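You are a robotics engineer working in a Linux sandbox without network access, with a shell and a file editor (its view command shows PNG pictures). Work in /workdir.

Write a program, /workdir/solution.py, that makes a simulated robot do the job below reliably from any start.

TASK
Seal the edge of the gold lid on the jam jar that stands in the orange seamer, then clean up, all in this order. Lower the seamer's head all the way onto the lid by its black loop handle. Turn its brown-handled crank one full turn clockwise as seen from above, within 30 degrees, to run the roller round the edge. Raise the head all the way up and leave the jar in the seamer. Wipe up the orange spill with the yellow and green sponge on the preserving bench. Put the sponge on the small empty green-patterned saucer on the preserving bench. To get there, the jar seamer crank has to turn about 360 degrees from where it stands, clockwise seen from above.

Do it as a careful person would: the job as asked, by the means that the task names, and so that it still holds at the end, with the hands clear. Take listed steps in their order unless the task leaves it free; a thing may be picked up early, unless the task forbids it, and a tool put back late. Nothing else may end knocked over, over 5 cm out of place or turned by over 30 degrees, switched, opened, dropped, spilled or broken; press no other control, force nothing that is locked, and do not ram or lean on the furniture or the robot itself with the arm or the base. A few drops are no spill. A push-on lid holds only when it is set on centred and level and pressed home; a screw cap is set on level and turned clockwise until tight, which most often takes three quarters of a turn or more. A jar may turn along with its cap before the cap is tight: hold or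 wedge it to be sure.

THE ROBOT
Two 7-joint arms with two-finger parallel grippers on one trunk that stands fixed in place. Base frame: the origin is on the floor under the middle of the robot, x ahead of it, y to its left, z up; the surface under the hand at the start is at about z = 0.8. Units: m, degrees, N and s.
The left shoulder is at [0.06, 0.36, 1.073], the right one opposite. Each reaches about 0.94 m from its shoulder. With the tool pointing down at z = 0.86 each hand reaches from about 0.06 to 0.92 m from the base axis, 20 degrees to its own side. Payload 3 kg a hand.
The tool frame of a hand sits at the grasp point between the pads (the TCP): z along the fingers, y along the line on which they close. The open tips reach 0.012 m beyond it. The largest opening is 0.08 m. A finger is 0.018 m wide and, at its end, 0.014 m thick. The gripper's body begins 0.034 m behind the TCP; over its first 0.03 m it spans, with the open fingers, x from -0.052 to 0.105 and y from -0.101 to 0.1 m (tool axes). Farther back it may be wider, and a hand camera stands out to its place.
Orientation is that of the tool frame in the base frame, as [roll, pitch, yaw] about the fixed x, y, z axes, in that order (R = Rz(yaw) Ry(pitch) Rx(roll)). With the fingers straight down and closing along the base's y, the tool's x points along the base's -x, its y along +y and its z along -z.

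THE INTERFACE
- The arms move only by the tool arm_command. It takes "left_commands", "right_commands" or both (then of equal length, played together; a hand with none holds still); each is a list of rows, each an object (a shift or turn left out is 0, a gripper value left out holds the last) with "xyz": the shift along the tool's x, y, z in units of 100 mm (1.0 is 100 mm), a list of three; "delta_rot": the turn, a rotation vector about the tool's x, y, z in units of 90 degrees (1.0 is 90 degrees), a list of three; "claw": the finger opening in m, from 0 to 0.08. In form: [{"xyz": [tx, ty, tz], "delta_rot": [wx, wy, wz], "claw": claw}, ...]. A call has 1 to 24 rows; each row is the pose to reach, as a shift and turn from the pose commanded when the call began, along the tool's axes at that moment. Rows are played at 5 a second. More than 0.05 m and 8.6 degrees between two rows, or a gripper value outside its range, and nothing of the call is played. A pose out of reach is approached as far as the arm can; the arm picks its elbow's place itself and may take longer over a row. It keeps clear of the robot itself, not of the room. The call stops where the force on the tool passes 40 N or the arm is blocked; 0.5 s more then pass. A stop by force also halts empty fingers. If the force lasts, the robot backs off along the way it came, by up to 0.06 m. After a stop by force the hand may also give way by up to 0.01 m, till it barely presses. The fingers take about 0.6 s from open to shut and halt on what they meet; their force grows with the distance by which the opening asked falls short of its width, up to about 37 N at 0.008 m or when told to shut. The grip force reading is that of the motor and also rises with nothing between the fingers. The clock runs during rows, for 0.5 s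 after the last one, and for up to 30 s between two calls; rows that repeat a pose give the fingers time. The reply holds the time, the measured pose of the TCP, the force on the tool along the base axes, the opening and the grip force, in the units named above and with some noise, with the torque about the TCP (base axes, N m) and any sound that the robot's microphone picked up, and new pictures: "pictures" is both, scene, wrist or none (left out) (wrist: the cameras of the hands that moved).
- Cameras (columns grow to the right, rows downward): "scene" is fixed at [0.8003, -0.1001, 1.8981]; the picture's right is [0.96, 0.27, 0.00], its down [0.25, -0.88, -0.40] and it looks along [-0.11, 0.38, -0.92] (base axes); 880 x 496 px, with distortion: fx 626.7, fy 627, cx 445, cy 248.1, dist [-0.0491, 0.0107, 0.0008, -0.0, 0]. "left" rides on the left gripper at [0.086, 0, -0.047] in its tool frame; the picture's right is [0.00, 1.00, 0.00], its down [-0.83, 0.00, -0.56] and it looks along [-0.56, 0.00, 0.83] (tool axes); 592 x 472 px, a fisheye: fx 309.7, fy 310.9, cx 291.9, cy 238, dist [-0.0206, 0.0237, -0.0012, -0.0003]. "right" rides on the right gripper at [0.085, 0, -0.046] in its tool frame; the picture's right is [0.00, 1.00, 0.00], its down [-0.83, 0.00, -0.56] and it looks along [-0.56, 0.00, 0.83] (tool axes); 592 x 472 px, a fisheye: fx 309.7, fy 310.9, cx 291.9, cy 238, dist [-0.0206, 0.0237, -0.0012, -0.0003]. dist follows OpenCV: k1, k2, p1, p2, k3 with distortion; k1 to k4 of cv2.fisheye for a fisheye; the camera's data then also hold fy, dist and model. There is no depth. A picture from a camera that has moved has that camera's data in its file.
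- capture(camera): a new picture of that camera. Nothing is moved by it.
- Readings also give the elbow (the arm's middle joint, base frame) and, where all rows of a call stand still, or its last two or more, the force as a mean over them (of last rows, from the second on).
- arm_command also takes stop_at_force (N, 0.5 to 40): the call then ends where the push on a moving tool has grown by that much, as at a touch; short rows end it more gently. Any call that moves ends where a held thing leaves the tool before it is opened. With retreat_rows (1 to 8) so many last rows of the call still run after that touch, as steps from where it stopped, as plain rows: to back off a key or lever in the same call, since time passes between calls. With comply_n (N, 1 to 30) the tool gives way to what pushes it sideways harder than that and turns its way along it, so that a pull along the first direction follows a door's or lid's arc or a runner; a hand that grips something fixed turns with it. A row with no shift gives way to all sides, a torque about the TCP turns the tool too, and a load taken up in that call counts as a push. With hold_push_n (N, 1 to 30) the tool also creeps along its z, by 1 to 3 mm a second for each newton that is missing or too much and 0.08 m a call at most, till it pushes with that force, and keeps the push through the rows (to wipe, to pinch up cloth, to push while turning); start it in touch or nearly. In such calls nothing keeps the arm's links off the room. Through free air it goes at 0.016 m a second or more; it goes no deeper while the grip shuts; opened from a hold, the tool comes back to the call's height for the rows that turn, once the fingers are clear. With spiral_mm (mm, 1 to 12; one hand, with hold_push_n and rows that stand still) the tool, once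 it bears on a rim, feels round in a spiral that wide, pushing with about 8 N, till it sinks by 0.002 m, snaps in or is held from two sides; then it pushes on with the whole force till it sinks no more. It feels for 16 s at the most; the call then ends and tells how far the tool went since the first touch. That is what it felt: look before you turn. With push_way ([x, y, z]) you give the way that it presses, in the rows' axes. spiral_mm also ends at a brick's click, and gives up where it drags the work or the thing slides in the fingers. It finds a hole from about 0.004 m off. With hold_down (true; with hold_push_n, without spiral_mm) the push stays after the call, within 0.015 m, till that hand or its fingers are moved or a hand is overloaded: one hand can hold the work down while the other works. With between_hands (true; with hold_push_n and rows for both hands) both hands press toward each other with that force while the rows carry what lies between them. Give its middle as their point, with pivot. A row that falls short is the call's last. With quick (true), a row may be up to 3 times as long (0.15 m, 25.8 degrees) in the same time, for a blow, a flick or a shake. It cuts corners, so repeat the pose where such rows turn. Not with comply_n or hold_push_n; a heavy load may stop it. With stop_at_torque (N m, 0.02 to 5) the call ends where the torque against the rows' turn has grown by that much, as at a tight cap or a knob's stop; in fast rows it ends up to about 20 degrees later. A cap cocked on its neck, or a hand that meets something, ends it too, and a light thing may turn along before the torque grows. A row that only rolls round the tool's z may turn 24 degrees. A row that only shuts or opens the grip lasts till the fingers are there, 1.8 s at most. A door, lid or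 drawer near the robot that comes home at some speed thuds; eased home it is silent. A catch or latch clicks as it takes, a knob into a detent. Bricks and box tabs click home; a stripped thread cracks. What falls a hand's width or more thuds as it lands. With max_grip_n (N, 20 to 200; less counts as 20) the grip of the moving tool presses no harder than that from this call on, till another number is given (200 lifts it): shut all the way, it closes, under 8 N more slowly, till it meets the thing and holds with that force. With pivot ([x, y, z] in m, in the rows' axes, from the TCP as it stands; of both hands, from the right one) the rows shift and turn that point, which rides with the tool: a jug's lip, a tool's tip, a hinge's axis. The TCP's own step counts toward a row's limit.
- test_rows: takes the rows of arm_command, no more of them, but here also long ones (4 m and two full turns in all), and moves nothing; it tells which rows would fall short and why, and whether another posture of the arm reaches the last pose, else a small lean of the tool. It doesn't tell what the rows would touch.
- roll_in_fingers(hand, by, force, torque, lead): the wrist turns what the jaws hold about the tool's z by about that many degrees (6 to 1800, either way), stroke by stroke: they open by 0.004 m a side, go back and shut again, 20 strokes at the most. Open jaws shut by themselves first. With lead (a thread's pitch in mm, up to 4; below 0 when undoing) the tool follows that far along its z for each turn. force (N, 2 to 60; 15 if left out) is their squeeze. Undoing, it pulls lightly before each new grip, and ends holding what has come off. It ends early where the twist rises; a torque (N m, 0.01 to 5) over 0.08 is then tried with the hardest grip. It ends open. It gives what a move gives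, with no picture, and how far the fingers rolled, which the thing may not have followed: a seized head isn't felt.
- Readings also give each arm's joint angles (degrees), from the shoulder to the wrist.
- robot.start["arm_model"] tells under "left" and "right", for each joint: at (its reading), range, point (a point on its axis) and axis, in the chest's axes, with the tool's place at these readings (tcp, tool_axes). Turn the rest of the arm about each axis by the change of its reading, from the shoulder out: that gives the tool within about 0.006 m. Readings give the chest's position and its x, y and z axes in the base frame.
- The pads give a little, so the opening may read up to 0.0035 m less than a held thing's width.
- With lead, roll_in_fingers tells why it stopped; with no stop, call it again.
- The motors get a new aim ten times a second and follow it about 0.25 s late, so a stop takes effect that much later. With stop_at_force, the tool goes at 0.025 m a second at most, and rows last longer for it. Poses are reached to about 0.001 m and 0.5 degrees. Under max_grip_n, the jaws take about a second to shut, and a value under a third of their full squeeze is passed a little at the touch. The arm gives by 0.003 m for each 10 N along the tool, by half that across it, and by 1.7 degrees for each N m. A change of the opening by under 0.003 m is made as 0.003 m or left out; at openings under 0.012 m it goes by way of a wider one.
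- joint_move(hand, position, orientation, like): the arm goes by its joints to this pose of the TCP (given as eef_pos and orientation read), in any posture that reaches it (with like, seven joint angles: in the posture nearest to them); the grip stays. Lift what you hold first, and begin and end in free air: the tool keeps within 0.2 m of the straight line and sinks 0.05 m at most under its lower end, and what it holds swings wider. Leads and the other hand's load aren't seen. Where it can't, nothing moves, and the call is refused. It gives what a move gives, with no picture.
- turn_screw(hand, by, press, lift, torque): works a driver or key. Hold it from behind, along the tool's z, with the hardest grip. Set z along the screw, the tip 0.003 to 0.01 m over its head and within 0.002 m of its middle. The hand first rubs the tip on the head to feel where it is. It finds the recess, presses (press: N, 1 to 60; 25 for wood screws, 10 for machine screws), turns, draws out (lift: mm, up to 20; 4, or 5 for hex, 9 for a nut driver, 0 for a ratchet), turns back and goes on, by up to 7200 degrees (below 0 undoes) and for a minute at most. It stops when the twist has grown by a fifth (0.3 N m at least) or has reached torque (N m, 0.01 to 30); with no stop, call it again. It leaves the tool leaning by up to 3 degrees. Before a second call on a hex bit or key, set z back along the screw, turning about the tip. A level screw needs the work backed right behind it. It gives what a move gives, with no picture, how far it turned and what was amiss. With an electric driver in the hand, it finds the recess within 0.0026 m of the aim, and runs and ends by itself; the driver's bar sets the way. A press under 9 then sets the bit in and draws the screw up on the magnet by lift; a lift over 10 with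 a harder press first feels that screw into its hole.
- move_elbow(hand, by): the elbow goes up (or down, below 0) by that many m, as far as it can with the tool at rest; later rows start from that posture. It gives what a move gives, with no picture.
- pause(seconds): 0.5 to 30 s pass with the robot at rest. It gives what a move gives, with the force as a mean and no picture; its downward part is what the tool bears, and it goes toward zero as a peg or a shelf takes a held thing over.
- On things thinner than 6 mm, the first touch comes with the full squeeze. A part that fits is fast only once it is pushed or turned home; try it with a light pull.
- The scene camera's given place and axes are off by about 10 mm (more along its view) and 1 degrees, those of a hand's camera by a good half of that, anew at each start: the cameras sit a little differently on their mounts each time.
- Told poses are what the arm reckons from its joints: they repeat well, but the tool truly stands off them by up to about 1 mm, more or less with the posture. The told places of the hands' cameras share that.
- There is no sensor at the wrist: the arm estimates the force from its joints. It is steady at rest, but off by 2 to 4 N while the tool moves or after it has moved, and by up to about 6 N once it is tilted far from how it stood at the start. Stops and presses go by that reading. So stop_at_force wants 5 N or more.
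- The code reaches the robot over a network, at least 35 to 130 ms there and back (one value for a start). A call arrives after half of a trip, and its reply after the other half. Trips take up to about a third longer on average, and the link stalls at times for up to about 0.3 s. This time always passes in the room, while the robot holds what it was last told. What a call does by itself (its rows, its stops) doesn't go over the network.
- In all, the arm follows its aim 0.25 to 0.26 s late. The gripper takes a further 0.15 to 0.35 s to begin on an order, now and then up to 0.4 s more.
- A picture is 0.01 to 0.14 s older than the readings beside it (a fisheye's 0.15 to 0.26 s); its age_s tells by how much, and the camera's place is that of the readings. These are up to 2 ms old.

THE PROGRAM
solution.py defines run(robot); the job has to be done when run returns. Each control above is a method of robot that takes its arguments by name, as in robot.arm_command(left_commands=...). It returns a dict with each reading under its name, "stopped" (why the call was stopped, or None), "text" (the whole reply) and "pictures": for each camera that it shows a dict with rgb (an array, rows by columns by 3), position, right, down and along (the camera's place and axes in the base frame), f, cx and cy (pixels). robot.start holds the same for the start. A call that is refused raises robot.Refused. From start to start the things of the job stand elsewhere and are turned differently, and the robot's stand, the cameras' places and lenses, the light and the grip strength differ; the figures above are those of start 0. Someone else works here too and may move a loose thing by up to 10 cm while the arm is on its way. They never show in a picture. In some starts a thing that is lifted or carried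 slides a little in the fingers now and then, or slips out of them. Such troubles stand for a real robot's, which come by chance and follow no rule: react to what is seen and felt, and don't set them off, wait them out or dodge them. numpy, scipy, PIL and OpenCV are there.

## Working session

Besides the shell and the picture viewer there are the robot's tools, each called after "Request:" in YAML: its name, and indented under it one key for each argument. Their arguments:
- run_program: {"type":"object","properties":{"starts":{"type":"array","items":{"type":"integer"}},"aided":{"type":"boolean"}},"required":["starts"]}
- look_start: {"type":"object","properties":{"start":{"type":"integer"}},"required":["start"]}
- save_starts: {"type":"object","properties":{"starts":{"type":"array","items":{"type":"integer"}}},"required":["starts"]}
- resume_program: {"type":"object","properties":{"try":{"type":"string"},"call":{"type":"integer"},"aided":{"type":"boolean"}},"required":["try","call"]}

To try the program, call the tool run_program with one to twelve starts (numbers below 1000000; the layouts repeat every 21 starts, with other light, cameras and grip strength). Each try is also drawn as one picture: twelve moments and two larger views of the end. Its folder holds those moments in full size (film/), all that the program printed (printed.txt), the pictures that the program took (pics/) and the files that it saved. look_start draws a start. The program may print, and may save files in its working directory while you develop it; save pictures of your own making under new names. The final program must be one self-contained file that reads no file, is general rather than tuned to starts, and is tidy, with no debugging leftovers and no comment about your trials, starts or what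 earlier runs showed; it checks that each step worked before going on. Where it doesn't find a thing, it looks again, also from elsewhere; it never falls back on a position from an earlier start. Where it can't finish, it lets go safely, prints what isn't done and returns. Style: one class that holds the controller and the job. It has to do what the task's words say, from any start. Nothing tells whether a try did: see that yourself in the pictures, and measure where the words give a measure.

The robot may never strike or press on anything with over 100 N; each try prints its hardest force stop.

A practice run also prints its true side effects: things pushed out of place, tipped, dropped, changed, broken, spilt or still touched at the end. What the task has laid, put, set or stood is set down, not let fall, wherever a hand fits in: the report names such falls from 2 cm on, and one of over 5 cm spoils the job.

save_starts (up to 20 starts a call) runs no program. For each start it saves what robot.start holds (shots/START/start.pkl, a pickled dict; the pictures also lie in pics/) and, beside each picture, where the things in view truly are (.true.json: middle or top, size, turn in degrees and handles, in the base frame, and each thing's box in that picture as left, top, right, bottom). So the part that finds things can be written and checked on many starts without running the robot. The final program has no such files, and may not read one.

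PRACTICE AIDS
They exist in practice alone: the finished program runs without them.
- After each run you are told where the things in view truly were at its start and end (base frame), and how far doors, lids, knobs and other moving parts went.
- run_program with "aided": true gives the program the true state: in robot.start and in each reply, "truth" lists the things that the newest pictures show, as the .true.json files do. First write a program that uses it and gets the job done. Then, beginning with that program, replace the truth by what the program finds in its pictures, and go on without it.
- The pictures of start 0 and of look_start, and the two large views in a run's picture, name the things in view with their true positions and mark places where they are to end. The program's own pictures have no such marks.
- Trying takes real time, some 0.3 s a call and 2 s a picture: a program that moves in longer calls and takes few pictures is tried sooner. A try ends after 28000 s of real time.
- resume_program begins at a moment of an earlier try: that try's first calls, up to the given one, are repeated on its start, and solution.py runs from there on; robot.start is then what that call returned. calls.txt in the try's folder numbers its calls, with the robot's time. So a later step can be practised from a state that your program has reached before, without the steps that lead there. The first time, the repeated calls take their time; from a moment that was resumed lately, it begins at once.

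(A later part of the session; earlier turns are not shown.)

View /workdir/runs/023_start9/film.png

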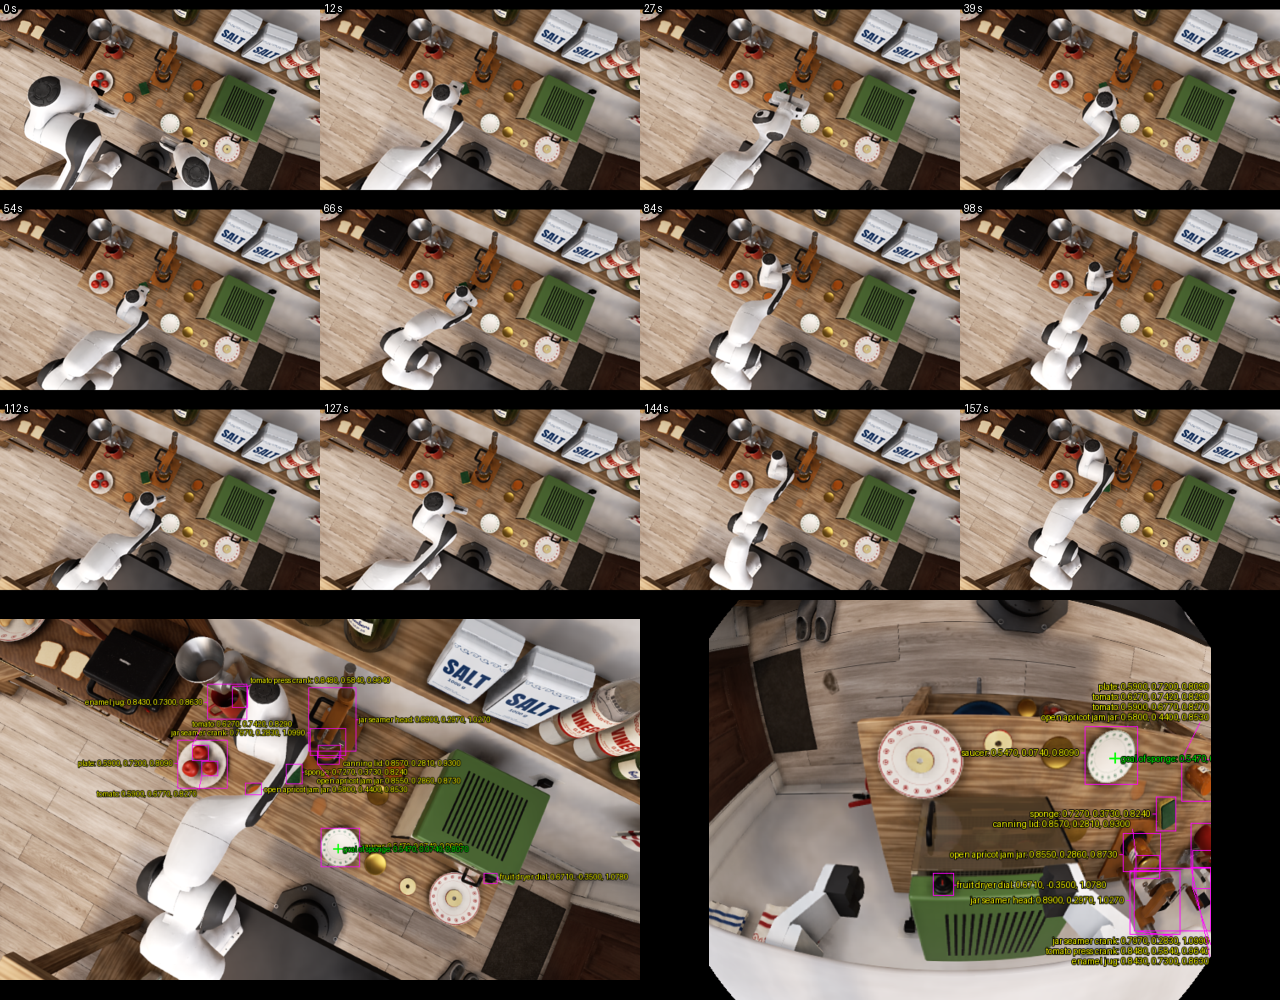

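```bash
cd /workdir && wc -l src/*.py && cat src/e_job.py
```

```text
  102 src/a_geometry.py
  154 src/b_camera.py
   71 src/c_seamer.py
  147 src/d_bench.py
  599 src/e_job.py
 1073 total

# ---------------------------------------------------------------- room for the hand

def rectangle(x0, x1, y0, y1):
    corners = np.array([[x0, y0], [x1, y0], [x1, y1], [x0, y1], [x0, y0]])
    return np.vstack([np.linspace(a, b, int(np.linalg.norm(b - a) / 0.01) + 2) for a, b in zip(corners, corners[1:])])


def footprint(size):
    return rectangle(-size[0] / 2, size[0] / 2, -size[1] / 2, size[1] / 2)


# Outlines seen from above with the fingers pointing down, x toward the camera.
HAND = np.vstack([rectangle(-0.032, 0.032, -0.102, 0.102), rectangle(-0.052, 0.105, -0.03, 0.03)])
FINGERS = np.vstack([rectangle(-0.009, 0.009, 0.04, 0.054), rectangle(-0.009, 0.009, -0.054, -0.04)])
MIDDLE = np.zeros((1, 2))
TIPS = np.array([0.009, 0.014])  # half the size of the shut fingers


def room(maps, layer, outline, poses):
    """Distance from an outline, laid at each x, y, yaw, to what the map's layer holds."""
    x, y, yaw = np.moveaxis(np.asarray(poses, float), -1, 0)[..., None]
    points = x + 1j * y + (outline @ [1, 1j]) * np.exp(1j * np.radians(yaw)) - maps.origin @ [1, 1j]
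    cells = np.array([points.real, points.imag]) / MAP_CELL
    return ndimage.map_coordinates(layer, cells, order=1, mode="nearest").min(axis=-1)


def cheapest_way(cost, start, end):
    """The chain of neighbouring cells from start to end with the least sum of cost."""
    total, before = np.full(cost.shape, np.inf), None
    total[end] = 0
    while not np.array_equal(total, before):
        before, total = total, np.minimum(total, ndimage.minimum_filter(total, 3, mode="nearest") + cost)
    way = [start]
    while way[-1] != end:
        around = tuple(slice(max(index - 1, 0), index + 2) for index in way[-1])
        step = np.unravel_index(total[around].argmin(), total[around].shape)
        way.append(tuple(part.start + index for part, index in zip(around, step)))
    return way


# ---------------------------------------------------------------- the job

class SeamerJob:
    """Does the whole job with the left arm and its camera; the right arm only makes room."""

    def __init__(self, robot):
        self.robot = robot
        self.reply = robot.start
        self.position, self.axes = self.measured()  # the commanded pose
        self.yaw = None  # unwrapped heading of the camera while the fingers point down
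        self.mount, self.wood = np.zeros(6), None
        self.seamer = self.head = self.crank = None
        self.sponge = self.saucer = self.spill = self.soiled = self.maps = None
        self.carrying = False
        self.grip_height = self.lead = None  # of the hand on the resting sponge; of its middle before the hand

    def run(self):
        steps = [("find the seamer", self.find_seamer), ("lower the head", self.lower_head),
                 ("turn the crank", self.turn_crank), ("raise the head", self.raise_head),
                 ("wipe up the spill and put the sponge on the saucer", self.clean_up)]
        for done, (_, step) in enumerate(steps):
            try:
                step()
            except (RuntimeError, self.robot.Refused) as trouble:
                self.let_go()
                print(f"Stopped: {trouble}. Not done: {'; '.join(name for name, _ in steps[done:])}.")
                return
        print("The lid is sealed, the spill is wiped up and the sponge lies on the saucer.")

    def let_go(self):
        """Set down what the hand carries, open it and draw it back."""
        try:
            if self.carrying:
                self.release_sponge()
            else:
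                self.grip(min(self.opening() + 0.045, 0.08))
                self.feel(self.position - 0.1 * self.axes[:, 2], 20)
        except (RuntimeError, self.robot.Refused) as trouble:
            print(f"The hand could not be drawn back: {trouble}.")

    # ------------------------------------------------------------ moving and looking

    def measured(self, hand="left"):
        axes = Rotation.from_euler("xyz", self.reply[f"{hand}_orientation"], degrees=True).as_matrix()
        return np.array(self.reply[f"{hand}_eef_pos"], float), axes

    def opening(self):
        return self.reply["left_width"]

    @staticmethod
    def line(start, end, step):
        """Poses from start to end, short enough to be rows."""
        shift, twist = end[0] - start[0], Rotation.from_matrix(start[1].T @ end[1]).as_rotvec()
        count = int(max(1, np.ceil(np.linalg.norm(shift) / step), np.ceil(np.degrees(np.linalg.norm(twist)) / 5.5)))
        return [(start[0] + shift * k, start[1] @ turn(twist * k)) for k in np.arange(1, count + 1) / count]

    @staticmethod
    def rows(start, poses, opening=None):
        position, axes = start
        claw = {} if opening is None else {"claw": float(opening)}
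        return [{"xyz": (axes.T @ (to_position - position) * 10).tolist(),
                 "delta_rot": (Rotation.from_matrix(axes.T @ to_axes).as_rotvec(degrees=True) / 90).tolist(), **claw}
                for to_position, to_axes in poses]

    def play(self, poses, opening=None, **options):
        """Take the hand through the poses; False if it was stopped on the way."""
        for first in range(0, len(poses), 24):
            part = poses[first:first + 24]
            rows = self.rows((self.position, self.axes), part, opening)
            self.reply = self.robot.arm_command(left_commands=rows, **options)
            if self.reply["stopped"]:
                self.position, axes = self.measured()
                if "stop_at_force" not in options:
                    self.axes = axes
                return False
            self.position, self.axes = part[-1]
        return True

    def move(self, position, axes=None, opening=None, step=0.03):
        """Go straight through free air to a pose, and take up any drift of the commanded pose."""
        goal = (np.asarray(position, float), self.axes if axes is None else axes)
        for _ in range(2):
            if not self.play(self.line((self.position, self.axes), goal, step) + [goal], opening):
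                if self.carrying and not self.holds_sponge():
                    return
                raise RuntimeError("the arm was stopped on its way")
            now = self.measured()
            tilt = Rotation.from_matrix(now[1].T @ goal[1]).magnitude()
            if np.linalg.norm(now[0] - goal[0]) < 0.002 and tilt < 0.015:
                return
            self.position, self.axes = now

    def feel(self, position, force):
        """Go slowly to a position; False if the hand meets something, which it must feel twice at one place."""
        goal = (np.asarray(position, float), self.axes)
        for attempt in range(4):
            before = self.position
            if self.play(self.line((before, self.axes), goal, 0.01), stop_at_force=force):
                return True
            if attempt and np.linalg.norm(self.position - before) < 0.004:
                break
        return False

    def grip(self, opening, force=None):
        self.play([(self.position, self.axes)] * 3, opening, **({} if force is None else {"max_grip_n": force}))
        return self.opening()

    def view_of(self, picture):
        return make_view(picture, *self.measured(), self.opening(), self.mount, self.wood)

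    def look(self):
        self.reply = self.robot.pause(seconds=0.5)
        return self.view_of(self.robot.capture(camera="left")["pictures"]["left"])

    def pose_at_seamer(self, place, yaw, pitch=90, roll=0):
        return placed(self.seamer, place), aim(self.seamer[2] + yaw, pitch, roll)

    def look_from(self, place, yaw, pitch=90, roll=0):
        self.move(*self.pose_at_seamer(place, yaw, pitch, roll))
        return self.look()

    # ------------------------------------------------------------ the seamer

    def park_right_arm(self):
        start = self.measured("right")
        poses = self.line(start, (np.array([0.40, -0.33, 1.30]), start[1]), 0.03)
        self.reply = self.robot.arm_command(right_commands=self.rows(start, poses[:24]))
        if self.reply["stopped"]:
            raise RuntimeError("the right arm could not make room")

    def find_seamer(self):
        first = self.view_of(self.robot.start["pictures"]["left"])
        self.park_right_arm()
        self.seamer = spot_seamer(first)
        for y, yaw in ((0.3, 150), (0.05, 180), (0.55, 180)):
            if self.seamer is None:
                self.move([0.52, y, BENCH + 0.42], aim(yaw))
                first = self.look()
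                self.seamer = spot_seamer(first)
        if self.seamer is None:
            raise RuntimeError("the seamer is nowhere to be seen")
        self.wood = first.wood

        views = [first, self.look_from([-0.27, -0.03, 0.25], 160), self.look_from([-0.28, 0.06, 0.30], 90),
                 self.look_from([-0.28, -0.02, 0.32], 5, 60), self.look_from_front()]
        self.mount, agreeing = calibrate(views, placed(self.seamer, [-0.15, 0.03, 0])[:2])
        self.seamer, contrast = fit_plate(views, self.seamer)
        if agreeing < 60 or contrast < 0.15:
            raise RuntimeError("the pictures of the seamer do not agree")
        self.see_head(views[-1])
        self.crank = self.see_crank(views[-1])

    def look_from_front(self):
        return self.look_from([-0.2, 0.05, 0.37], -4, 35)

    def see_head(self, view):
        self.head, clarity = fit_head([view], self.seamer)
        if clarity < 0.2:
            self.head, clarity = fit_head([self.look_from([-0.17, 0.14, 0.35], -10, 35, -80)], self.seamer)
        if clarity < 0.2:
            raise RuntimeError("the loop handle cannot be seen")

    def see_crank(self, view):
        """The crank's angle from the front view and from a second one beside it."""
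        views = [view, self.look_from([-0.2, -0.04, 0.35], 8, 38)]
        angle, clarity = fit_knob(views, self.seamer, self.head)
        if clarity < 0.3:
            raise RuntimeError("the crank's handle cannot be seen")
        return angle

    def loop_pose(self):
        """The hand on the loop's front corner, one finger over the other."""
        return self.pose_at_seamer([0.025, 0.071, self.head + LOOP_SEAT], -35, 25, -90)

    def face_loop(self):
        """Stand off the loop and see how high it is."""
        corner, axes = self.loop_pose()
        self.move(corner - 0.1 * axes[:, 2], axes)
        self.see_head(self.look())

    def slide_head(self, push, height):
        """Take the loop, drive it to an end of its travel with push, let go and see that it stays there."""
        self.move(*self.pose_at_seamer([-0.17, 0.14, 0.35], -10, 35, -80), opening=0.045)
        self.face_loop()
        for _ in range(3):
            corner, axes = self.loop_pose()
            self.move(corner - 0.035 * axes[:, 2], axes, step=0.02)
            at_end = self.feel(corner, 10) and 0.011 < self.grip(0.0, 30) < 0.027 and push()
            self.head = felt = self.measured()[0][2] - BENCH - LOOP_SEAT
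            self.grip(0.045)
            self.move(self.measured()[0] - 0.06 * axes[:, 2], axes, step=0.015)
            self.face_loop()
            if at_end and abs(self.head - felt) < 0.004 and abs(self.head - height) < 0.008:
                self.move(*self.pose_at_seamer([-0.19, 0.15, 0.35], -10, 38, -80))
                return
        raise RuntimeError("the head does not go to the end of its travel")

    def push_head_down(self):
        return not self.feel(at_height(self.position[:2], BENCH + HEAD_LOW - 0.025), 15)

    def pull_head_up(self):
        """Lift against the slide's friction, the last bit in small steps until the head rises no more."""
        near_top = at_height(self.position[:2], max(self.position[2] + 0.01, BENCH + HEAD_HIGH))
        if not self.play(self.line((self.position, self.axes), (near_top, self.axes), 0.005)):
            return False
        for _ in range(14):
            before = self.measured()[0][2]
            if not self.play([(self.position + 0.002 * UP, self.axes)] * 2):
                return False
            height = self.measured()[0][2]
            if height - before < 0.0006 and height > BENCH + HEAD_HIGH - 0.005:
                return self.play([(at_height(self.position[:2], height + 0.004), self.axes)] * 2)
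        return False

    def lower_head(self):
        self.slide_head(self.push_head_down, HEAD_LOW)

    def raise_head(self):
        self.slide_head(self.pull_head_up, HEAD_HIGH)

    def knob_pose(self, angle, swing, stroke):
        """The hand on the knob, flatter in strokes on the far side, where the column is close."""
        position = placed(self.seamer, [*knob_place(angle), self.head + KNOB_SPAN[1] - 0.024])
        return position, aim(bearing(self.seamer[:2] - SHOULDER) + 4 + swing, 36 + 10 * np.cos(np.radians(stroke)))

    def wind(self, angle, goal):
        """Walk the knob from angle to goal in short strokes, with a new grip for each; returns the angle felt."""
        position, axes = self.knob_pose(angle, 0, angle)
        self.move(position - 0.07 * axes[:, 2], axes, opening=0.05)
        reached = self.feel(position, 10)
        for _ in range(40):
            if not reached or abs(goal - angle) < 4:
                break
            stroke = np.clip(goal - angle + 2 * np.sign(goal - angle), -22, 22)
            middle = angle + stroke / 2
            self.move(*self.knob_pose(angle, stroke / 2, middle), step=0.005)
            if not 0.017 < self.grip(0.0, 25) < 0.027:
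                break
            poses = [self.knob_pose(angle + stroke * k, stroke * (0.5 - k), middle) for k in np.linspace(0, 1, 8)[1:]]
            reached = self.play(poses) and self.opening() > 0.017
            felt = 180 - bearing(self.measured()[0][:2] - self.seamer[:2]) + self.seamer[2]
            angle += wrap(felt - angle)
            self.grip(0.05)
        self.grip(0.05)
        self.move(self.measured()[0] - 0.07 * self.axes[:, 2], step=0.015)
        return angle

    def turn_crank(self):
        goal = self.crank + 360
        for _ in range(5):
            felt = self.wind(self.crank, goal)
            view = self.look_from_front()
            self.see_head(view)
            self.crank = felt + wrap(self.see_crank(view) - felt)
            if self.head > HEAD_LOW + 0.008:
                self.lower_head()
            if abs(self.crank - goal) < 10:
                return
        raise RuntimeError("the crank does not come round")

    # ------------------------------------------------------------ the hand over the bench

    def hand_room(self, poses, height=BENCH):
        """Gap round the hand and wrist, fingers down, at each x, y, yaw; below 0 beyond the wrist's turn."""
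        poses = np.asarray(poses, float)
        knob = placed(self.seamer, [*knob_place(self.crank), 0])[:2]
        wrist = np.minimum(room(self.maps, self.maps.high, MIDDLE, poses),
                           np.linalg.norm(poses[..., :2] - knob, axis=-1) - KNOB_RADIUS - MARGIN) - WRIST_RADIUS
< truncated lines 317-340 >
... height) / MARGIN, 0) ** 2
        cost += 5 * (room(self.maps, self.maps.slide, MIDDLE, poses) < 0.02)
        first, last = (tuple(np.round((pose - low) / step).astype(int)) for pose in (start, end))
        way = [start] + [poses[cell] for cell in cheapest_way(cost, first, last)[1:-1]] + [end]
        corners = []
        while len(way) > 1:
            tightest = np.minimum.accumulate(np.minimum(self.hand_room(way, height), 2 * MARGIN))
            reach = max((k for k in range(1, len(way)) if gap(way[0], way[k]) >= tightest[k] - 0.001), default=1)
            if gap(way[0], way[reach]) < min(0.002, *self.hand_room([start, end], height) - 0.002):
                return None
            way = way[reach:]
            corners.append(way[0])
        return corners

    def glide(self, xy, height, yaw, opening=None):
        """Go to a place round whatever stands in the way, or over it if there is no way round."""
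        for level in (height, HOVER):
            corners = self.route(np.r_[self.position[:2], self.yaw], np.r_[xy, yaw], level)
            if corners is not None:
                self.sweep(self.position[:2], level, self.yaw)
                for corner in corners:
                    self.sweep(corner[:2], level, corner[2], opening)
                self.sweep(xy, height, yaw)
                return
        raise RuntimeError("there is no free way for the hand")

    def face_bench(self):
        """Turn the fingers down and bring the elbow back over the hand."""
        self.yaw = self.seamer[2] + 90
        self.move(*self.pose_at_seamer([-0.28, 0.16, 0.32], 90), opening=0.08)
        side = bearing(self.position[:2] - SHOULDER)
        self.reply = self.robot.joint_move(
            hand="left", position=self.position.tolist(), like=[-side, 0, 0, 115, 0, 65, self.yaw - 180 - side],
            orientation=Rotation.from_matrix(self.axes).as_euler("xyz", degrees=True).tolist())

    def survey(self):
        """Find the sponge, the saucer, what there is of the spill and what stands about."""
        if self.position[2] < HOVER + 0.05:
            self.glide(placed(self.seamer, [-0.27, -0.03, 0])[:2], HOVER, self.seamer[2] + 135, opening=0.08)
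        middle = placed(self.seamer, [-0.2, 0.05, 0])[:2]
        stands = [(-0.27, 0.12, 0.32, 90), (-0.26, -0.04, 0.27, 135), (-0.32, 0.04, 0.36, 190),
                  (-0.26, 0.26, 0.36, 100), (-0.3, -0.12, 0.36, 230)]
        views, saucers = [], []
        for x, y, height, yaw in stands:
            self.sweep(placed(self.seamer, [x, y, 0])[:2], BENCH + height, self.seamer[2] + yaw)
            views.append(self.look())
            saucers += [centre for centre in [find_saucer(views[-1], middle, 0.45)] if centre is not None]
            missing = "saucer"
            if len(views) < 3 or not saucers:
                continue
            self.saucer = saucers[-1]
            sponges = filter(None, (find_sponge(view, middle, 0.45, self.saucer) for view in views))
            self.sponge = max(sponges, key=lambda sponge: sponge.fit, default=None)
            missing = "sponge" if self.sponge is None else "spill"
            if self.sponge is not None and self.see_spill(views, middle):
                self.maps = map_bench(views, self.seamer, self.saucer)
                return
        raise RuntimeError(f"the {missing} is nowhere to be seen")

    def see_spill(self, views, middle):
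        """Note where orange film lies; False if the spill has never been seen."""
        if self.soiled is None:
            away = [patch for patch in find_spill(views, middle, 0.45) if len(patch) > 150
                    and min(cv2.minAreaRect(patch.astype(np.float32))[1]) > 0.025]
            if not away:
                return False
            self.soiled = away[0]
        centre = self.soiled.mean(axis=0)
        reach = np.linalg.norm(self.soiled - centre, axis=1).max() + 0.02
        left = [patch for patch in find_spill(views, centre, 0.15)
                if np.linalg.norm(patch.mean(axis=0) - centre) < reach]
        self.spill = np.vstack(left) if left else None
        return True

    # ------------------------------------------------------------ the sponge

    def best_grasp(self, pose):
        """Where (x, y, yaw) to take a sponge at this pose by its width, and the room there, less for a poor hold."""
        choices = product(range(-360, 541, 180), (0, -10, 10, -18, 18), (0, -0.01, 0.01, -0.02, 0.02))
        flip, askew, off_centre = np.array(list(choices)).T
        poses = pose + np.c_[np.outer(off_centre, heading(pose[2])), flip + askew]
        gaps = self.hand_room(poses)
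        if self.sponge.base < SAUCER_FLOOR:
            gaps = np.minimum(gaps, room(self.maps, self.maps.tips, FINGERS, poses) + 0.008)
        gaps = np.minimum(gaps, np.minimum(gaps, 2 * MARGIN) * (1 - np.abs(askew) / 40 - np.abs(off_centre) / 0.05))
        best = np.argmax(gaps - np.abs(poses[:, 2] - 150) / 100000)
        return poses[best], gaps[best]

    def best_nudge(self, gap_now):
        """Start and end (x, y, yaw) of a push with the shut fingers that makes room round the sponge, or None."""
        pose, size = self.sponge.pose, self.sponge.size
        outline = footprint(size)
        slack = min(room(self.maps, self.maps.slide, outline, pose), 0.004) - 0.001
        turned, aside = np.array(list(product(range(-360, 540, 15), (0, -0.008, 0.008)))).T
        usable = np.abs(pose[2] + turned - 135) < 180
        turned, aside = turned[usable], aside[usable]
        cos, sin = np.abs(heading(turned))
        apart = size[:2] / 2 + np.c_[cos * TIPS[0] + sin * TIPS[1], sin * TIPS[0] + cos * TIPS[1]]
        best = (0.0, None)
        for direction, distance in product(range(0, 360, 15), np.arange(0.02, 0.131, 0.01)):
            way, slant = np.r_[heading(pose[2] + direction), 0], abs(wrap(direction, 90))
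            if room(self.maps, self.maps.slide, outline, np.linspace(pose, pose + distance * way, 12)).min() < slack:
                continue
            afterwards = self.best_grasp(pose + distance * way)[1]
            toward_spill = way[:2] @ unit(self.soiled.mean(axis=0) - pose[:2])
            gain = afterwards - gap_now - distance * (1.5 + slant / 15 - toward_spill / 2) / 20 - slant / 10000
            if gain + 1.5 * MARGIN < best[0] or afterwards < gap_now + 0.004:
                continue
            touches = pose + np.c_[np.outer(aside, heading(pose[2] + direction + 90)), turned]
            touches -= np.outer((apart / np.maximum(np.abs(heading(direction)), 0.01)).min(axis=1), way)
            pushes = np.linspace(touches - 0.012 * way, touches + distance * way, 12)
            gaps = np.minimum(self.hand_room(pushes), room(self.maps, self.maps.slide, MIDDLE, pushes) - TIPS[1])
            gaps = gaps.min(axis=0)
            worth = gain + np.minimum(gaps, 1.5 * MARGIN) - np.abs(wrap(turned, 90)) / 6000 - np.abs(aside) / 2
            pick = np.where(gaps > 0.003, worth, -1).argmax()
            if gaps[pick] > 0.003 and worth[pick] > best[0]:
                best = (worth[pick], pushes[[0, -1], pick])
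        return best[1]

    def sponge_stayed(self):
        """Look at the sponge from close by and take its pose from there; False if it is not where it was."""
        before = self.sponge
        self.sponge = find_sponge(self.look(), before.pose[:2], 0.2, self.saucer)
        return (self.sponge is not None and self.sponge.fit > 0.7
                and np.linalg.norm(self.sponge.pose[:2] - before.pose[:2]) < 0.008
                and abs(wrap(self.sponge.pose[2] - before.pose[2], 180)) < 6)

    def nudge_sponge(self, start, end):
        """Come down beside the sponge with the fingers shut and push it along the bench."""
        self.glide(start[:2], HOVER, start[2], opening=0.0)
        if not self.sponge_stayed():
            return
        way, height = unit(end[:2] - start[:2]), BENCH + self.sponge.base + 0.019
        if self.feel(at_height(start[:2], height), 6):
            self.feel(at_height(end[:2], height), 8)
            self.sponge.pose[:2] += self.position[:2] - start[:2] - 0.012 * way
            self.move(at_height(self.position[:2] - 0.006 * way, height))
        self.sweep(self.position[:2], HOVER, self.yaw)

    def holds_sponge(self):
        return 0.012 < self.opening() < 0.066

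    def grasp_sponge(self, grasp):
        """Come down round the sponge, looking on the way whether it still lies there, shut the hand and lift it."""
        planned = self.sponge.pose
        self.glide(grasp[:2], HOVER, grasp[2], opening=0.08)
        if not self.sponge_stayed():
            return
        xy = grasp[:2] + self.sponge.pose[:2] - planned[:2]
        height = BENCH + self.sponge.base + self.sponge.size[2] - FINGER_DEPTH
        self.sweep(xy, HOVER, self.yaw)
        if self.feel(at_height(xy, height + 0.055), 6) and self.sponge_stayed():
            self.feel(at_height(xy, height), 6)
            if self.measured()[0][2] < height + 0.004:
                self.grip(0.0, 20)
                self.carrying = self.holds_sponge()
        if self.carrying:
            self.grip_height = self.measured()[0][2] - self.sponge.base
            self.lead = (self.sponge.pose[:2] - xy) @ heading(self.yaw)
            self.sweep(xy, self.grip_height + CARRY, self.yaw)
        else:
            self.sweep(self.position[:2], HOVER, self.yaw, opening=0.08)

    def pick_sponge(self):
        """Take the sponge, first pushing it clear if the hand has no room; False if it must be sought anew."""
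        for _ in range(6):
            if self.sponge is None or self.carrying:
                break
            grasp, gap = self.best_grasp(self.sponge.pose)
            nudge = self.best_nudge(gap) if gap < MARGIN else None
            if nudge is not None:
                self.nudge_sponge(*nudge)
            elif gap > 0.002:
                self.grasp_sponge(grasp)
            else:
                raise RuntimeError("the hand does not fit round the sponge")
        return self.carrying and self.holds_sponge()

    def sponge_room(self, poses):
        """Gap round the held sponge and the hand, with the hand at each x, y, yaw."""
        outline = footprint(self.sponge.size) + [self.lead, 0]
        return np.minimum(room(self.maps, self.maps.slide, outline, poses), self.hand_room(poses) - MARGIN)

    def plan_wipe(self):
        """Yaw and zigzag of the hand that cover the spill and keep off the saucer and the seamer."""
        centre, options = self.spill.mean(axis=0), []
        for yaw in np.arange(0, 270, 15) + bearing(centre - SHOULDER):
            along, across = heading(yaw), heading(yaw + 90)
            u, v = (self.spill - centre) @ along, (self.spill - centre) @ across
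            spare = max((np.ptp(u) + 0.03 - SPONGE[0]) / 2, 0.005)
            lanes = (u.min() + u.max()) / 2 - self.lead + np.linspace(-spare, spare, 2 + int(spare / 0.03))
            ends = []
            for edge, way in ((v.min(), -1), (v.max(), 1)):
                for beyond in np.arange(0.02, -0.021, -0.005):
                    end = edge + way * beyond
                    gap = self.sponge_room([[*(centre + lane * along + end * across), yaw] for lane in lanes]).min()
                    if gap > 0.005:
                        break
                ends.append((end, beyond + 2 * min(gap - 0.005, 0)))
            (first, one), (last, other) = ends
            path = [centre + lane * along + end * across for lane in lanes for end in (first, last, first)]
            options.append((min(one, other) + (one + other) / 4 - spare / 2 - abs(yaw - self.yaw) / 20000, yaw, path))
        return max(options, key=lambda option: option[0])[1:]

    def wipe(self):
        """Rub the sponge over the spill until a look shows none of it; False if the sponge is lost."""
        for _ in range(3):
            yaw, path = self.plan_wipe()
            self.glide(path[0], self.grip_height + CARRY, yaw)
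            if not self.holds_sponge() or self.feel(at_height(path[0], BENCH + 0.013), 6):
                return False
            for corner in path[1:]:
                goal = (at_height(corner, self.position[2]), self.axes)
                going = self.play(self.line((self.position, self.axes), goal, 0.01), hold_push_n=6)
                self.position = at_height(self.position[:2], self.measured()[0][2])
                if not going:
                    break
            self.sweep(self.position[:2], self.grip_height + CARRY, yaw)
            if not self.holds_sponge():
                return False
            centre = self.soiled.mean(axis=0)
            self.glide(centre - (0.062 + self.lead) * heading(yaw), self.grip_height + CARRY, yaw)
            self.see_spill([self.look()], centre)
            if not self.holds_sponge() or self.spill is None:
                break
        return self.holds_sponge()

    def put_on_saucer(self):
        """Bring the sponge over the saucer's middle, seen afresh from there; False if the saucer is gone."""
        for _ in range(3):
            yaws = np.arange(0, 270, 15) + bearing(self.saucer - SHOULDER)
            yaw = max(yaws, key=lambda y: min(self.hand_room([*self.saucer, y]), 0.04) - abs(y - 135) / 20000)
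            self.glide(self.saucer - self.lead * heading(yaw), self.grip_height + CARRY, yaw)
            seen = find_saucer(self.look(), self.saucer, 0.14)
            if seen is None or not self.holds_sponge():
                return False
            moved, self.saucer = np.linalg.norm(seen - self.saucer), seen
            if moved < 0.004:
                break
        return True

    def release_sponge(self):
        """Set the sponge down, no deeper than the saucer's floor asks, so that the fingers cannot wedge in its well."""
        if self.opening() > 0.003:
            self.feel(at_height(self.position[:2], self.grip_height + SAUCER_FLOOR - 0.001), 5)
        self.carrying = False
        self.grip(0.072)
        self.sweep(self.position[:2], max(HOVER, self.position[2]), self.yaw)

    def clean_up(self):
        self.face_bench()
        for _ in range(8):
            self.survey()
            if self.spill is None and np.linalg.norm(self.sponge.pose[:2] - self.saucer) < 0.018:
                return
            if np.linalg.norm(self.sponge.pose[:2] - self.soiled.mean(axis=0)) < 0.07:
                self.spill = self.soiled  # the sponge may hide what is left
            if self.pick_sponge() and (self.spill is None or self.wipe()):
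                if not self.put_on_saucer() and self.holds_sponge():
                    self.glide(self.soiled.mean(axis=0), self.grip_height + CARRY, self.yaw)
            if self.carrying:
                self.release_sponge()
        raise RuntimeError("some spill is left" if self.spill is not None else "the sponge is not on the saucer")


def run(robot):
    SeamerJob(robot).run()
```

```bash
cd /workdir && cat src/d_bench.py
```

```text
# ---------------------------------------------------------------- finding the things on the bench

def is_green(view):
    return ramp(view.red, -0.35, -0.75) * ramp(view.yellow, -0.25, -0.05)


def is_sponge(view):
    return np.maximum(is_green(view), ramp(view.yellow - view.red, 0.2, 0.6) * ramp(view.red, 0.1, 0.0))


def is_white(view):
    return ramp(view.red + view.yellow, -0.15, -0.45) * ramp(view.light, 0.0, 0.3) * ramp(view.yellow, 0.1, -0.1)


def blend(views, images, points):
    """Mean of the images at the points over the views that see them, 0 where none does."""
    seen = np.array([sample(view, view.clear, points) > 0.99 for view in views])
    values = np.array([sample(view, image, points) for view, image in zip(views, images)])
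    return (values * seen).sum(axis=0) / np.maximum(seen.sum(axis=0), 1)


def patches(mask, points, least_area):
    """The points of each connected patch of the mask, largest first."""
    cell = points[1, 0, 0] - points[0, 0, 0]
    labels, count = ndimage.label(mask)
    found = [points[labels == k] for k in range(1, count + 1)]
    return sorted((patch for patch in found if len(patch) * cell ** 2 >= least_area), key=len, reverse=True)


def overlap(view, image, pose, size, base):
    """How well the outline of a box at this pose covers the image's patch there, from 0 to 1."""
    corners = box_corners(size * [-0.5, -0.5, 0], size * [0.5, 0.5, 1]) + base * UP
    points = placed(pose, np.vstack([np.linspace(a, b, 5) for a, b in combinations(corners, 2)]))
    outlines = np.zeros((2,) + image.shape, np.uint8)
    for outline, scale in zip(outlines, (1.0, 1.6)):
        grown = points.mean(axis=0) + scale * (points - points.mean(axis=0))
        cv2.fillConvexPoly(outline, cv2.convexHull(np.round(project(view, grown)).astype(np.int32)), 1)
    inside, around = outlines > 0
    return ((image > 0.4) & inside).sum() / max(((image > 0.4) & around | inside).sum(), 1)


def rest_height(distance):
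    """How high over the bench a sponge rests this far from the saucer's middle: in its well, on its rim or off it."""
    return np.interp(distance, [0.005, SAUCER_RADIUS, SAUCER_RADIUS + SPONGE[1] / 2], [SAUCER_FLOOR, SAUCER_RIM, 0.0])


def find_sponge(view, near, reach, saucer):
    """The sponge's pose, its size as it lies (flat or on edge), its base and how well that fits, or None."""
    points = grid(near, reach, 0.002)
    green, whole = is_green(view) * view.clear, is_sponge(view) * view.clear
    tops, bodies = (ndimage.binary_opening(sample(view, image, at_height(points, BENCH + 0.028)) > 0.5)
                    for image in (green, whole))
    found = []
    for patch in patches(tops, points, 3e-4)[:4] + patches(bodies, points, 4e-3)[:2]:
        centre, sides, angle = cv2.minAreaRect(patch.astype(np.float32))
        if max(sides) > 1.6 * SPONGE[0]:
            continue
        start = np.r_[centre, angle + 90 * (sides[1] > sides[0])]
        base = rest_height(np.linalg.norm(start[:2] - saucer))
        for image, size, bottom in ((green, SPONGE, SPONGE[2] - SCOURER), (whole, SPONGE, 0.0),
                                    (whole, SPONGE[[0, 2, 1]], 0.0)):
            extent = np.array([-1, 1, -1, 1]) * np.repeat(size[:2], 2) / 2
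            pose = fit_block([view], [image], start, extent, base + bottom, base + size[2])[0]
            found.append(SimpleNamespace(pose=pose, size=size, base=base, fit=overlap(view, whole, pose, size, base)))
            if found[-1].fit > 0.85:
                break
    return max((sponge for sponge in found if sponge.fit > 0.5), key=lambda sponge: sponge.fit, default=None)


def find_saucer(view, near, reach):
    """Middle of the small white saucer with the green pattern, or None; part of it may be hidden."""
    white = is_white(view) * view.clear
    radial = heading(np.arange(0, 360, 5.0)).T

    def contrast(centres, band):
        radii = SAUCER_RADIUS + np.array([-band, band])[:, None, None]
        values = sample(view, white, at_height(centres[..., None, None, :] + radii * radial, BENCH + SAUCER_RIM))
        return np.maximum(values[..., 0, :] - values[..., 1, :], 0).mean(axis=-1)

    points = grid(near, reach, 0.005)
    scores = contrast(points, 0.005)
    peaks = (scores == ndimage.maximum_filter(scores, 15)) & (scores > 0.25)
    for start in points[peaks][np.argsort(-scores[peaks])]:
        centre, score = climb(lambda trial: contrast(trial, 0.002) + contrast(trial, 0.004), start, [0.003, 0.003])
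        band = at_height(centre + np.linspace(0.75, 0.9, 8)[:, None, None] * SAUCER_RADIUS * radial, BENCH + 0.015)
        red, light = (sample(view, image, band) for image in (view.red, view.light))
        red, light = (tone - ndimage.median_filter(tone, (1, 5), mode="wrap") for tone in (red, light))
        china = ndimage.median_filter(sample(view, white, band), (1, 5), mode="wrap")
        china = ndimage.minimum_filter(china, (1, 3)) > 0.5
        if score > 0.5 and china.sum() > 50 and np.polyfit(light[china], red[china], 1)[0] > 0.05:
            return centre
    return None


def stain(view, points):
    """Where a view shows a thin orange film at the bench's height, and where it shows that or bare bench."""
    plane = at_height(points, BENCH)
    red, yellow, light, clear = (cv2.GaussianBlur(sample(view, image, plane), (0, 0), 0.7)
                                 for image in (view.red, view.yellow, view.light, view.clear))
    tint = red + yellow + 0.45 * light
    bare = (np.hypot(red, yellow) < 0.13) & (np.abs(light) < 0.6) & (clear > 0.99)
    weight = bare.astype(np.float32)
    tint -= cv2.GaussianBlur(tint * weight, (0, 0), 12) / (cv2.GaussianBlur(weight, (0, 0), 12) + 1e-3)
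    film = (tint > 0.13) & (tint < 0.6) & (red > 0.03) & (yellow < 0.4) & (light > -0.35) & (clear > 0.99)
    return film, film | bare


def find_spill(views, near, reach):
    """Patches of orange film that lie flat on the bench: the views that see the bench there agree on them."""
    points = grid(near, reach, 0.002)
    film, open_bench = np.sum([stain(view, points) for view in views], axis=0)
    agreed = (film >= min(2, len(views))) & (film > 0.7 * open_bench)
    return patches(ndimage.binary_opening(agreed, np.ones((3, 3))), points, 6e-5)


def distance_from(blocked):
    """Distance of each cell of a map from the blocked ones, below 0 within them."""
    if not blocked.any():
        return np.ones(blocked.shape)
    outside, inside = (ndimage.distance_transform_edt(mask) - 0.5 for mask in (~blocked, blocked))
    return np.where(blocked, -inside, outside) * MAP_CELL


def map_bench(views, seamer, saucer):
    """Maps of the distance to what is in the way of a sliding sponge, the finger tips, a low hand and a high one."""
    points = grid(placed(seamer, [-0.2, 0.05, 0])[:2], 0.48, MAP_CELL)
    x, y = np.moveaxis((points - seamer[:2]) @ about_z(seamer[2])[:2, :2], 2, 0)
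    plate = (x > PLATE[0]) & (np.abs(y) < PLATE[3])
    machine = (np.hypot(x, y) < 0.052) | ((x > 0.01) & (y > -0.06) & (y < 0.082)) | (x > PLATE[1])

    coloured = [ramp(view.red + view.yellow, 0.4, 0.6) * ramp(view.red, 0.1, 0.2) for view in views]
    layers = []
    for height in np.arange(0.02, 0.101, 0.01):
        layers.append(blend(views, coloured, at_height(points, BENCH + height)) > 0.85)
    rooted = ndimage.binary_opening(np.all(layers[:4], axis=0), np.ones((5, 5)))
    rooted &= ~ndimage.binary_dilation(plate, iterations=10)
    jam = np.any(layers, axis=0) & (distance_from(rooted) < 0.01)
    standing = distance_from(jam) < GLASS

    level = [np.maximum(np.hypot(view.red - 0.05, view.yellow - 0.08) < 0.22, is_sponge(view)) for view in views]
    bare = ndimage.binary_closing(blend(views, level, at_height(points, BENCH)) > 0.45, np.ones((5, 5)))
    dish = np.linalg.norm(points - saucer, axis=-1) < SAUCER_RADIUS
    return SimpleNamespace(origin=points[0, 0], slide=distance_from(~bare | plate | dish | standing),
                           tips=distance_from(plate | dish), low=distance_from(machine | standing),
                           high=distance_from(machine))
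```

```bash
cd /workdir && sed -n 310,345p src/e_job.py; cat src/a_geometry.py; cat build.sh; cat mc.py
```

```text
        hand = room(self.maps, self.maps.high if height >= HOVER else self.maps.low, HAND, poses)
        twist = poses[..., 2] - bearing(np.moveaxis(poses[..., :2] - SHOULDER, -1, 0))
        return np.where((twist > WRIST_TURN[0]) & (twist < WRIST_TURN[1]), np.minimum(hand, wrist), -0.05)

    def sweep(self, xy, height, yaw, opening=None):
        """Go straight to a place with the fingers down, turning the long way round if the wrist needs it."""
        start, end = np.r_[self.position, self.yaw], np.r_[xy, height, yaw]
        if opening is not None or not np.allclose(start, end, atol=0.001):
            for pose in np.linspace(start, end, int(abs(yaw - self.yaw) // 120) + 2)[1:]:
                self.move(pose[:3], aim(pose[3]), opening)
        self.yaw = yaw

    def route(self, start, end, height):
        """Corners of a way between two x, y, yaw that keeps the hand clear at this height, or None."""
        def gap(a, b):
            return self.hand_room(np.linspace(a, b, 40), height).min()

        if gap(start, end) >= max(min(2 * MARGIN, *self.hand_room([start, end], height)) - 0.002, 0.001):
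            return [end]
        step = np.array([0.012, 0.012, 10])
        low = np.minimum(start, end) - [0.15, 0.15, 90]
        shape = np.round((np.maximum(start, end) + [0.15, 0.15, 90] - low) / step).astype(int)
        poses = low + np.moveaxis(np.indices(shape), 0, -1) * step
        cost = 1 + 30 * np.maximum(2 - self.hand_room(poses, height) / MARGIN, 0) ** 2
        cost += 5 * (room(self.maps, self.maps.slide, MIDDLE, poses) < 0.02)
        first, last = (tuple(np.round((pose - low) / step).astype(int)) for pose in (start, end))
        way = [start] + [poses[cell] for cell in cheapest_way(cost, first, last)[1:-1]] + [end]
        corners = []
        while len(way) > 1:
            tightest = np.minimum.accumulate(np.minimum(self.hand_room(way, height), 2 * MARGIN))
            reach = max((k for k in range(1, len(way)) if gap(way[0], way[k]) >= tightest[k] - 0.001), default=1)
            if gap(way[0], way[reach]) < min(0.002, *self.hand_room([start, end], height) - 0.002):
                return None
            way = way[reach:]
            corners.append(way[0])
        return corners
"""Seal the jar in the seamer, wipe up the spill and put the sponge on its saucer."""
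from itertools import combinations, product
from types import SimpleNamespace

import cv2
import numpy as np
from scipy import ndimage
from scipy.optimize import least_squares, minimize
from scipy.spatial.transform import Rotation

UP = np.array([0.0, 0.0, 1.0])
BENCH = 0.8

# The seamer in its own frame: origin on the bench under the crank's axis, x toward the column.
PLATE = (-0.098, 0.178, -0.084, 0.084)
PLATE_TOP = 0.012
HEAD_LOW, HEAD_HIGH = 0.173, 0.277  # height of the loop at the two ends of the head's travel
LOOP = [(0.02, 0.035), (0.02, 0.074), (0.10, 0.074), (0.10, 0.035)]
LOOP_RADIUS = 0.0075
LOOP_SEAT = 0.002  # the dipped fingers hold the loop with the grasp point this far over it
CRANK_RADIUS = 0.085
KNOB_RADIUS = 0.012
KNOB_SPAN = (0.062, 0.122)  # above the loop

SPONGE = np.array([0.09, 0.06, 0.032])
SCOURER = 0.01  # thickness of the green layer
SAUCER_RADIUS = 0.0745
SAUCER_RIM = 0.018
SAUCER_FLOOR = 0.007
GLASS = 0.006  # how far a jar reaches beyond the jam in it
MAP_CELL = 0.003

SHOULDER = np.array([0.06, 0.36])
WRIST_RADIUS = 0.055
WRIST_TURN = (-18, 285)  # heading of the camera from the arm's direction, with the fingers down
FINGER_DEPTH = 0.01  # the grasp point goes this far under the sponge's top
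CARRY = 0.04  # the sponge travels this far over the bench
HOVER = BENCH + 0.16  # the finger tips clear the jars at this height
MARGIN = 0.012


# ---------------------------------------------------------------- geometry

def unit(v):
    return v / np.linalg.norm(v, axis=-1, keepdims=True)


def turn(rotvec):
    return Rotation.from_rotvec(rotvec).as_matrix()


def about_z(degrees):
    return turn(UP * np.radians(degrees))


def heading(degrees):
    return np.array([np.cos(np.radians(degrees)), np.sin(np.radians(degrees))])


def bearing(v):
    return np.degrees(np.arctan2(v[1], v[0]))


def wrap(degrees, period=360):
    return (degrees + period / 2) % period - period / 2


def aim(yaw, pitch=90, roll=0):
    """Tool axes with the fingers heading to yaw, dipped by pitch; unrolled, the camera is on top."""
    z = np.r_[heading(yaw) * np.cos(np.radians(pitch)), -np.sin(np.radians(pitch))]
    x = np.r_[heading(yaw) * np.sin(np.radians(pitch)), np.cos(np.radians(pitch))]
    return np.c_[x, np.cross(z, x), z] @ about_z(roll)


def at_height(xy, z):
    xy = np.asarray(xy, float)
    return np.concatenate([xy, np.broadcast_to(z, xy.shape[:-1])[..., None]], axis=-1)


def placed(pose, points):
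    """Base-frame place of points given in the frame of a thing that stands on the bench at x, y, yaw."""
    return np.asarray(points, float) @ about_z(pose[2]).T + [pose[0], pose[1], BENCH]


def box_corners(low, high):
    return np.array(list(product(*zip(low, high))))


def grid(centre, half, cell):
    """Points of a square patch; the first index runs along x, the second along y."""
    steps = np.arange(-round(half / cell), round(half / cell) + 1) * cell
    return np.stack(np.meshgrid(steps, steps, indexing="ij"), axis=-1) + centre


def climb(score, start, scale):
    """The maximum of score near start, and the score there."""
    start, scale = np.asarray(start, float), np.asarray(scale, float)
    simplex = np.vstack([np.zeros(len(start)), np.eye(len(start))])
    best = minimize(lambda u: -score(start + u * scale), simplex[0], method="Nelder-Mead",
                    options={"initial_simplex": simplex, "xatol": 0.02, "fatol": 1e-4})
    return start + best.x * scale, -best.fun

cd /workdir; cat src/[a-e]_*.py > clean.py
if [ "$1" = final ]; then cp clean.py solution.py; else cat clean.py debug.py $1 > solution.py; fi
python -m py_compile solution.py
import sys,copy,os
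exec(open('tmap.py').read().split("if __name__")[0])
class Fake(SeamerJob):
    def move(s,position,axes=None,opening=None,step=0): s.position=np.array(position,float)
    def sweep(s,xy,height,yaw,opening=None):
        s.trace.append((np.r_[s.position,s.yaw],np.r_[xy,height,yaw],s.carrying)); s.position=np.r_[xy,height]; s.yaw=yaw
    def feel(s,position,force):
        s.trace.append((np.r_[s.position,s.yaw],np.r_[position,s.yaw],s.carrying)); s.position=np.array(position,float); return not s.carrying
    def measured(s,hand='left'): return s.position,None
    def grip(s,o,force=None): s.w=max(o,0.024); return s.w
    def opening(s): return s.w
    def sponge_stayed(s): return True
    def nudge_sponge(s,*a): s.nudges+=1; SeamerJob.nudge_sponge(s,*a)
def trial(j0,pose,saucer=None):
    j=Fake.__new__(Fake); j.__dict__=dict(j0.__dict__); j.sponge=copy.deepcopy(j0.sponge); j.sponge.pose=np.array(pose); j.sponge.base=0
    j.position=placed(j.seamer,[-0.32,0.04,0.36]); j.yaw=190.; j.trace=[]; j.carrying=False; j.nudges=0; j.w=.08
    try:
        if not j.pick_sponge(): return 'nopick',j
        yaw,path=j.plan_wipe(); j.glide(path[0],j.grip_height+CARRY,yaw)
    except RuntimeError as e: return str(e),j
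    jar=placed(j.seamer,[-.28,.15,0])[:2]; j.clear=9
    for a,b,c in j.trace:
        for q in np.linspace(a,b,30):
            if q[2]<.95: j.clear=min(j.clear,np.linalg.norm(placed(q[[0,1,3]],at_height(HAND,0.))[:,:2]-jar,axis=1).min()-.044)
    j.press=min(np.linalg.norm(placed(q[[0,1,3]],at_height(HAND,0.))[:,:2]-j.seamer[:2]-[0,.27],axis=1).min() for a,b,c in j.trace for q in np.linspace(a,b,20))
    high=any(c and b[2]>.9 for a,b,c in j.trace)
    return ('high' if high else 'ok')+str(j.nudges),j
def load():
    if os.path.exists('v/jobs.pkl'): 
        out={}
        for k,dct in pickle.load(open('v/jobs.pkl','rb')).items():
            j=SeamerJob.__new__(SeamerJob); j.__dict__=dct; out[k]=j
        return out
    out={d:job_from(d,[12,13,14])[0] for d in sorted(glob.glob('runs/01[356]_*'))}
    pickle.dump({k:j.__dict__ for k,j in out.items()},open('v/jobs.pkl','wb')); return out
def one(a):
    d,seed=a; j0=J[d]; rng=np.random.default_rng(seed)
    for _ in range(200):
        pose=j0.sponge.pose+np.r_[rng.uniform(.03,.1)*heading(rng.uniform(0,360)),rng.uniform(-30,30)]
        if room(j0.maps,j0.maps.slide,footprint(SPONGE),pose)>0.003: break
    t=time.time(); r,j=trial(j0,pose); return d,pose,r,pose-j0.seamer,getattr(j,'clear',9),getattr(j,'press',9)
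if __name__=='__main__':
    J=load()
    for d,j0 in J.items():
        r,j=trial(j0,j0.sponge.pose); print(d[9:],r,round(j.clear,3),round(j.press,3),end=' | ')
    from multiprocessing import Pool
    from collections import Counter
    with Pool() as p: R=p.map(one,[(d,1000*i+k) for i,d in enumerate(J) for k in range(int(sys.argv[1]))])
    print(Counter(r[2] for r in R)); pickle.dump(R,open('v/mc.pkl','wb'))
    j=J['runs/016_start3']; ex=[]
    print('clear',np.sort([r[4] for r in R])[:12].round(4),'press',np.sort([r[5] for r in R])[:20].round(3))
    for d,pose,r,rel,_,_ in R:
        if not r.startswith('ok'): ex.append((np.c_[np.linspace(-.015,.015,8),np.zeros(8)],rel+j.seamer,(255,0,0) if r.startswith('high') else (0,0,255) if 'fit' in r else (0,0,0)))
    cv2.imwrite('v/a.png',cv2.resize(mapimg(j,ex)[100:500,50:550],None,fx=2,fy=2))
    for d,j0 in J.items():
        r,j=trial(j0,j0.sponge.pose); g,gap=j0.best_grasp(j.sponge.pose)
        print(d[9:],r,'moved',np.round(j.sponge.pose-j0.sponge.pose,3),'askew',round(wrap(g[2]-j.sponge.pose[2],180)),'lead',round(j.lead,3),'gap',round(gap,3),'yaws',[round(b[3]) for a,b,c in j.trace if abs(a[3]-b[3])>1])
```

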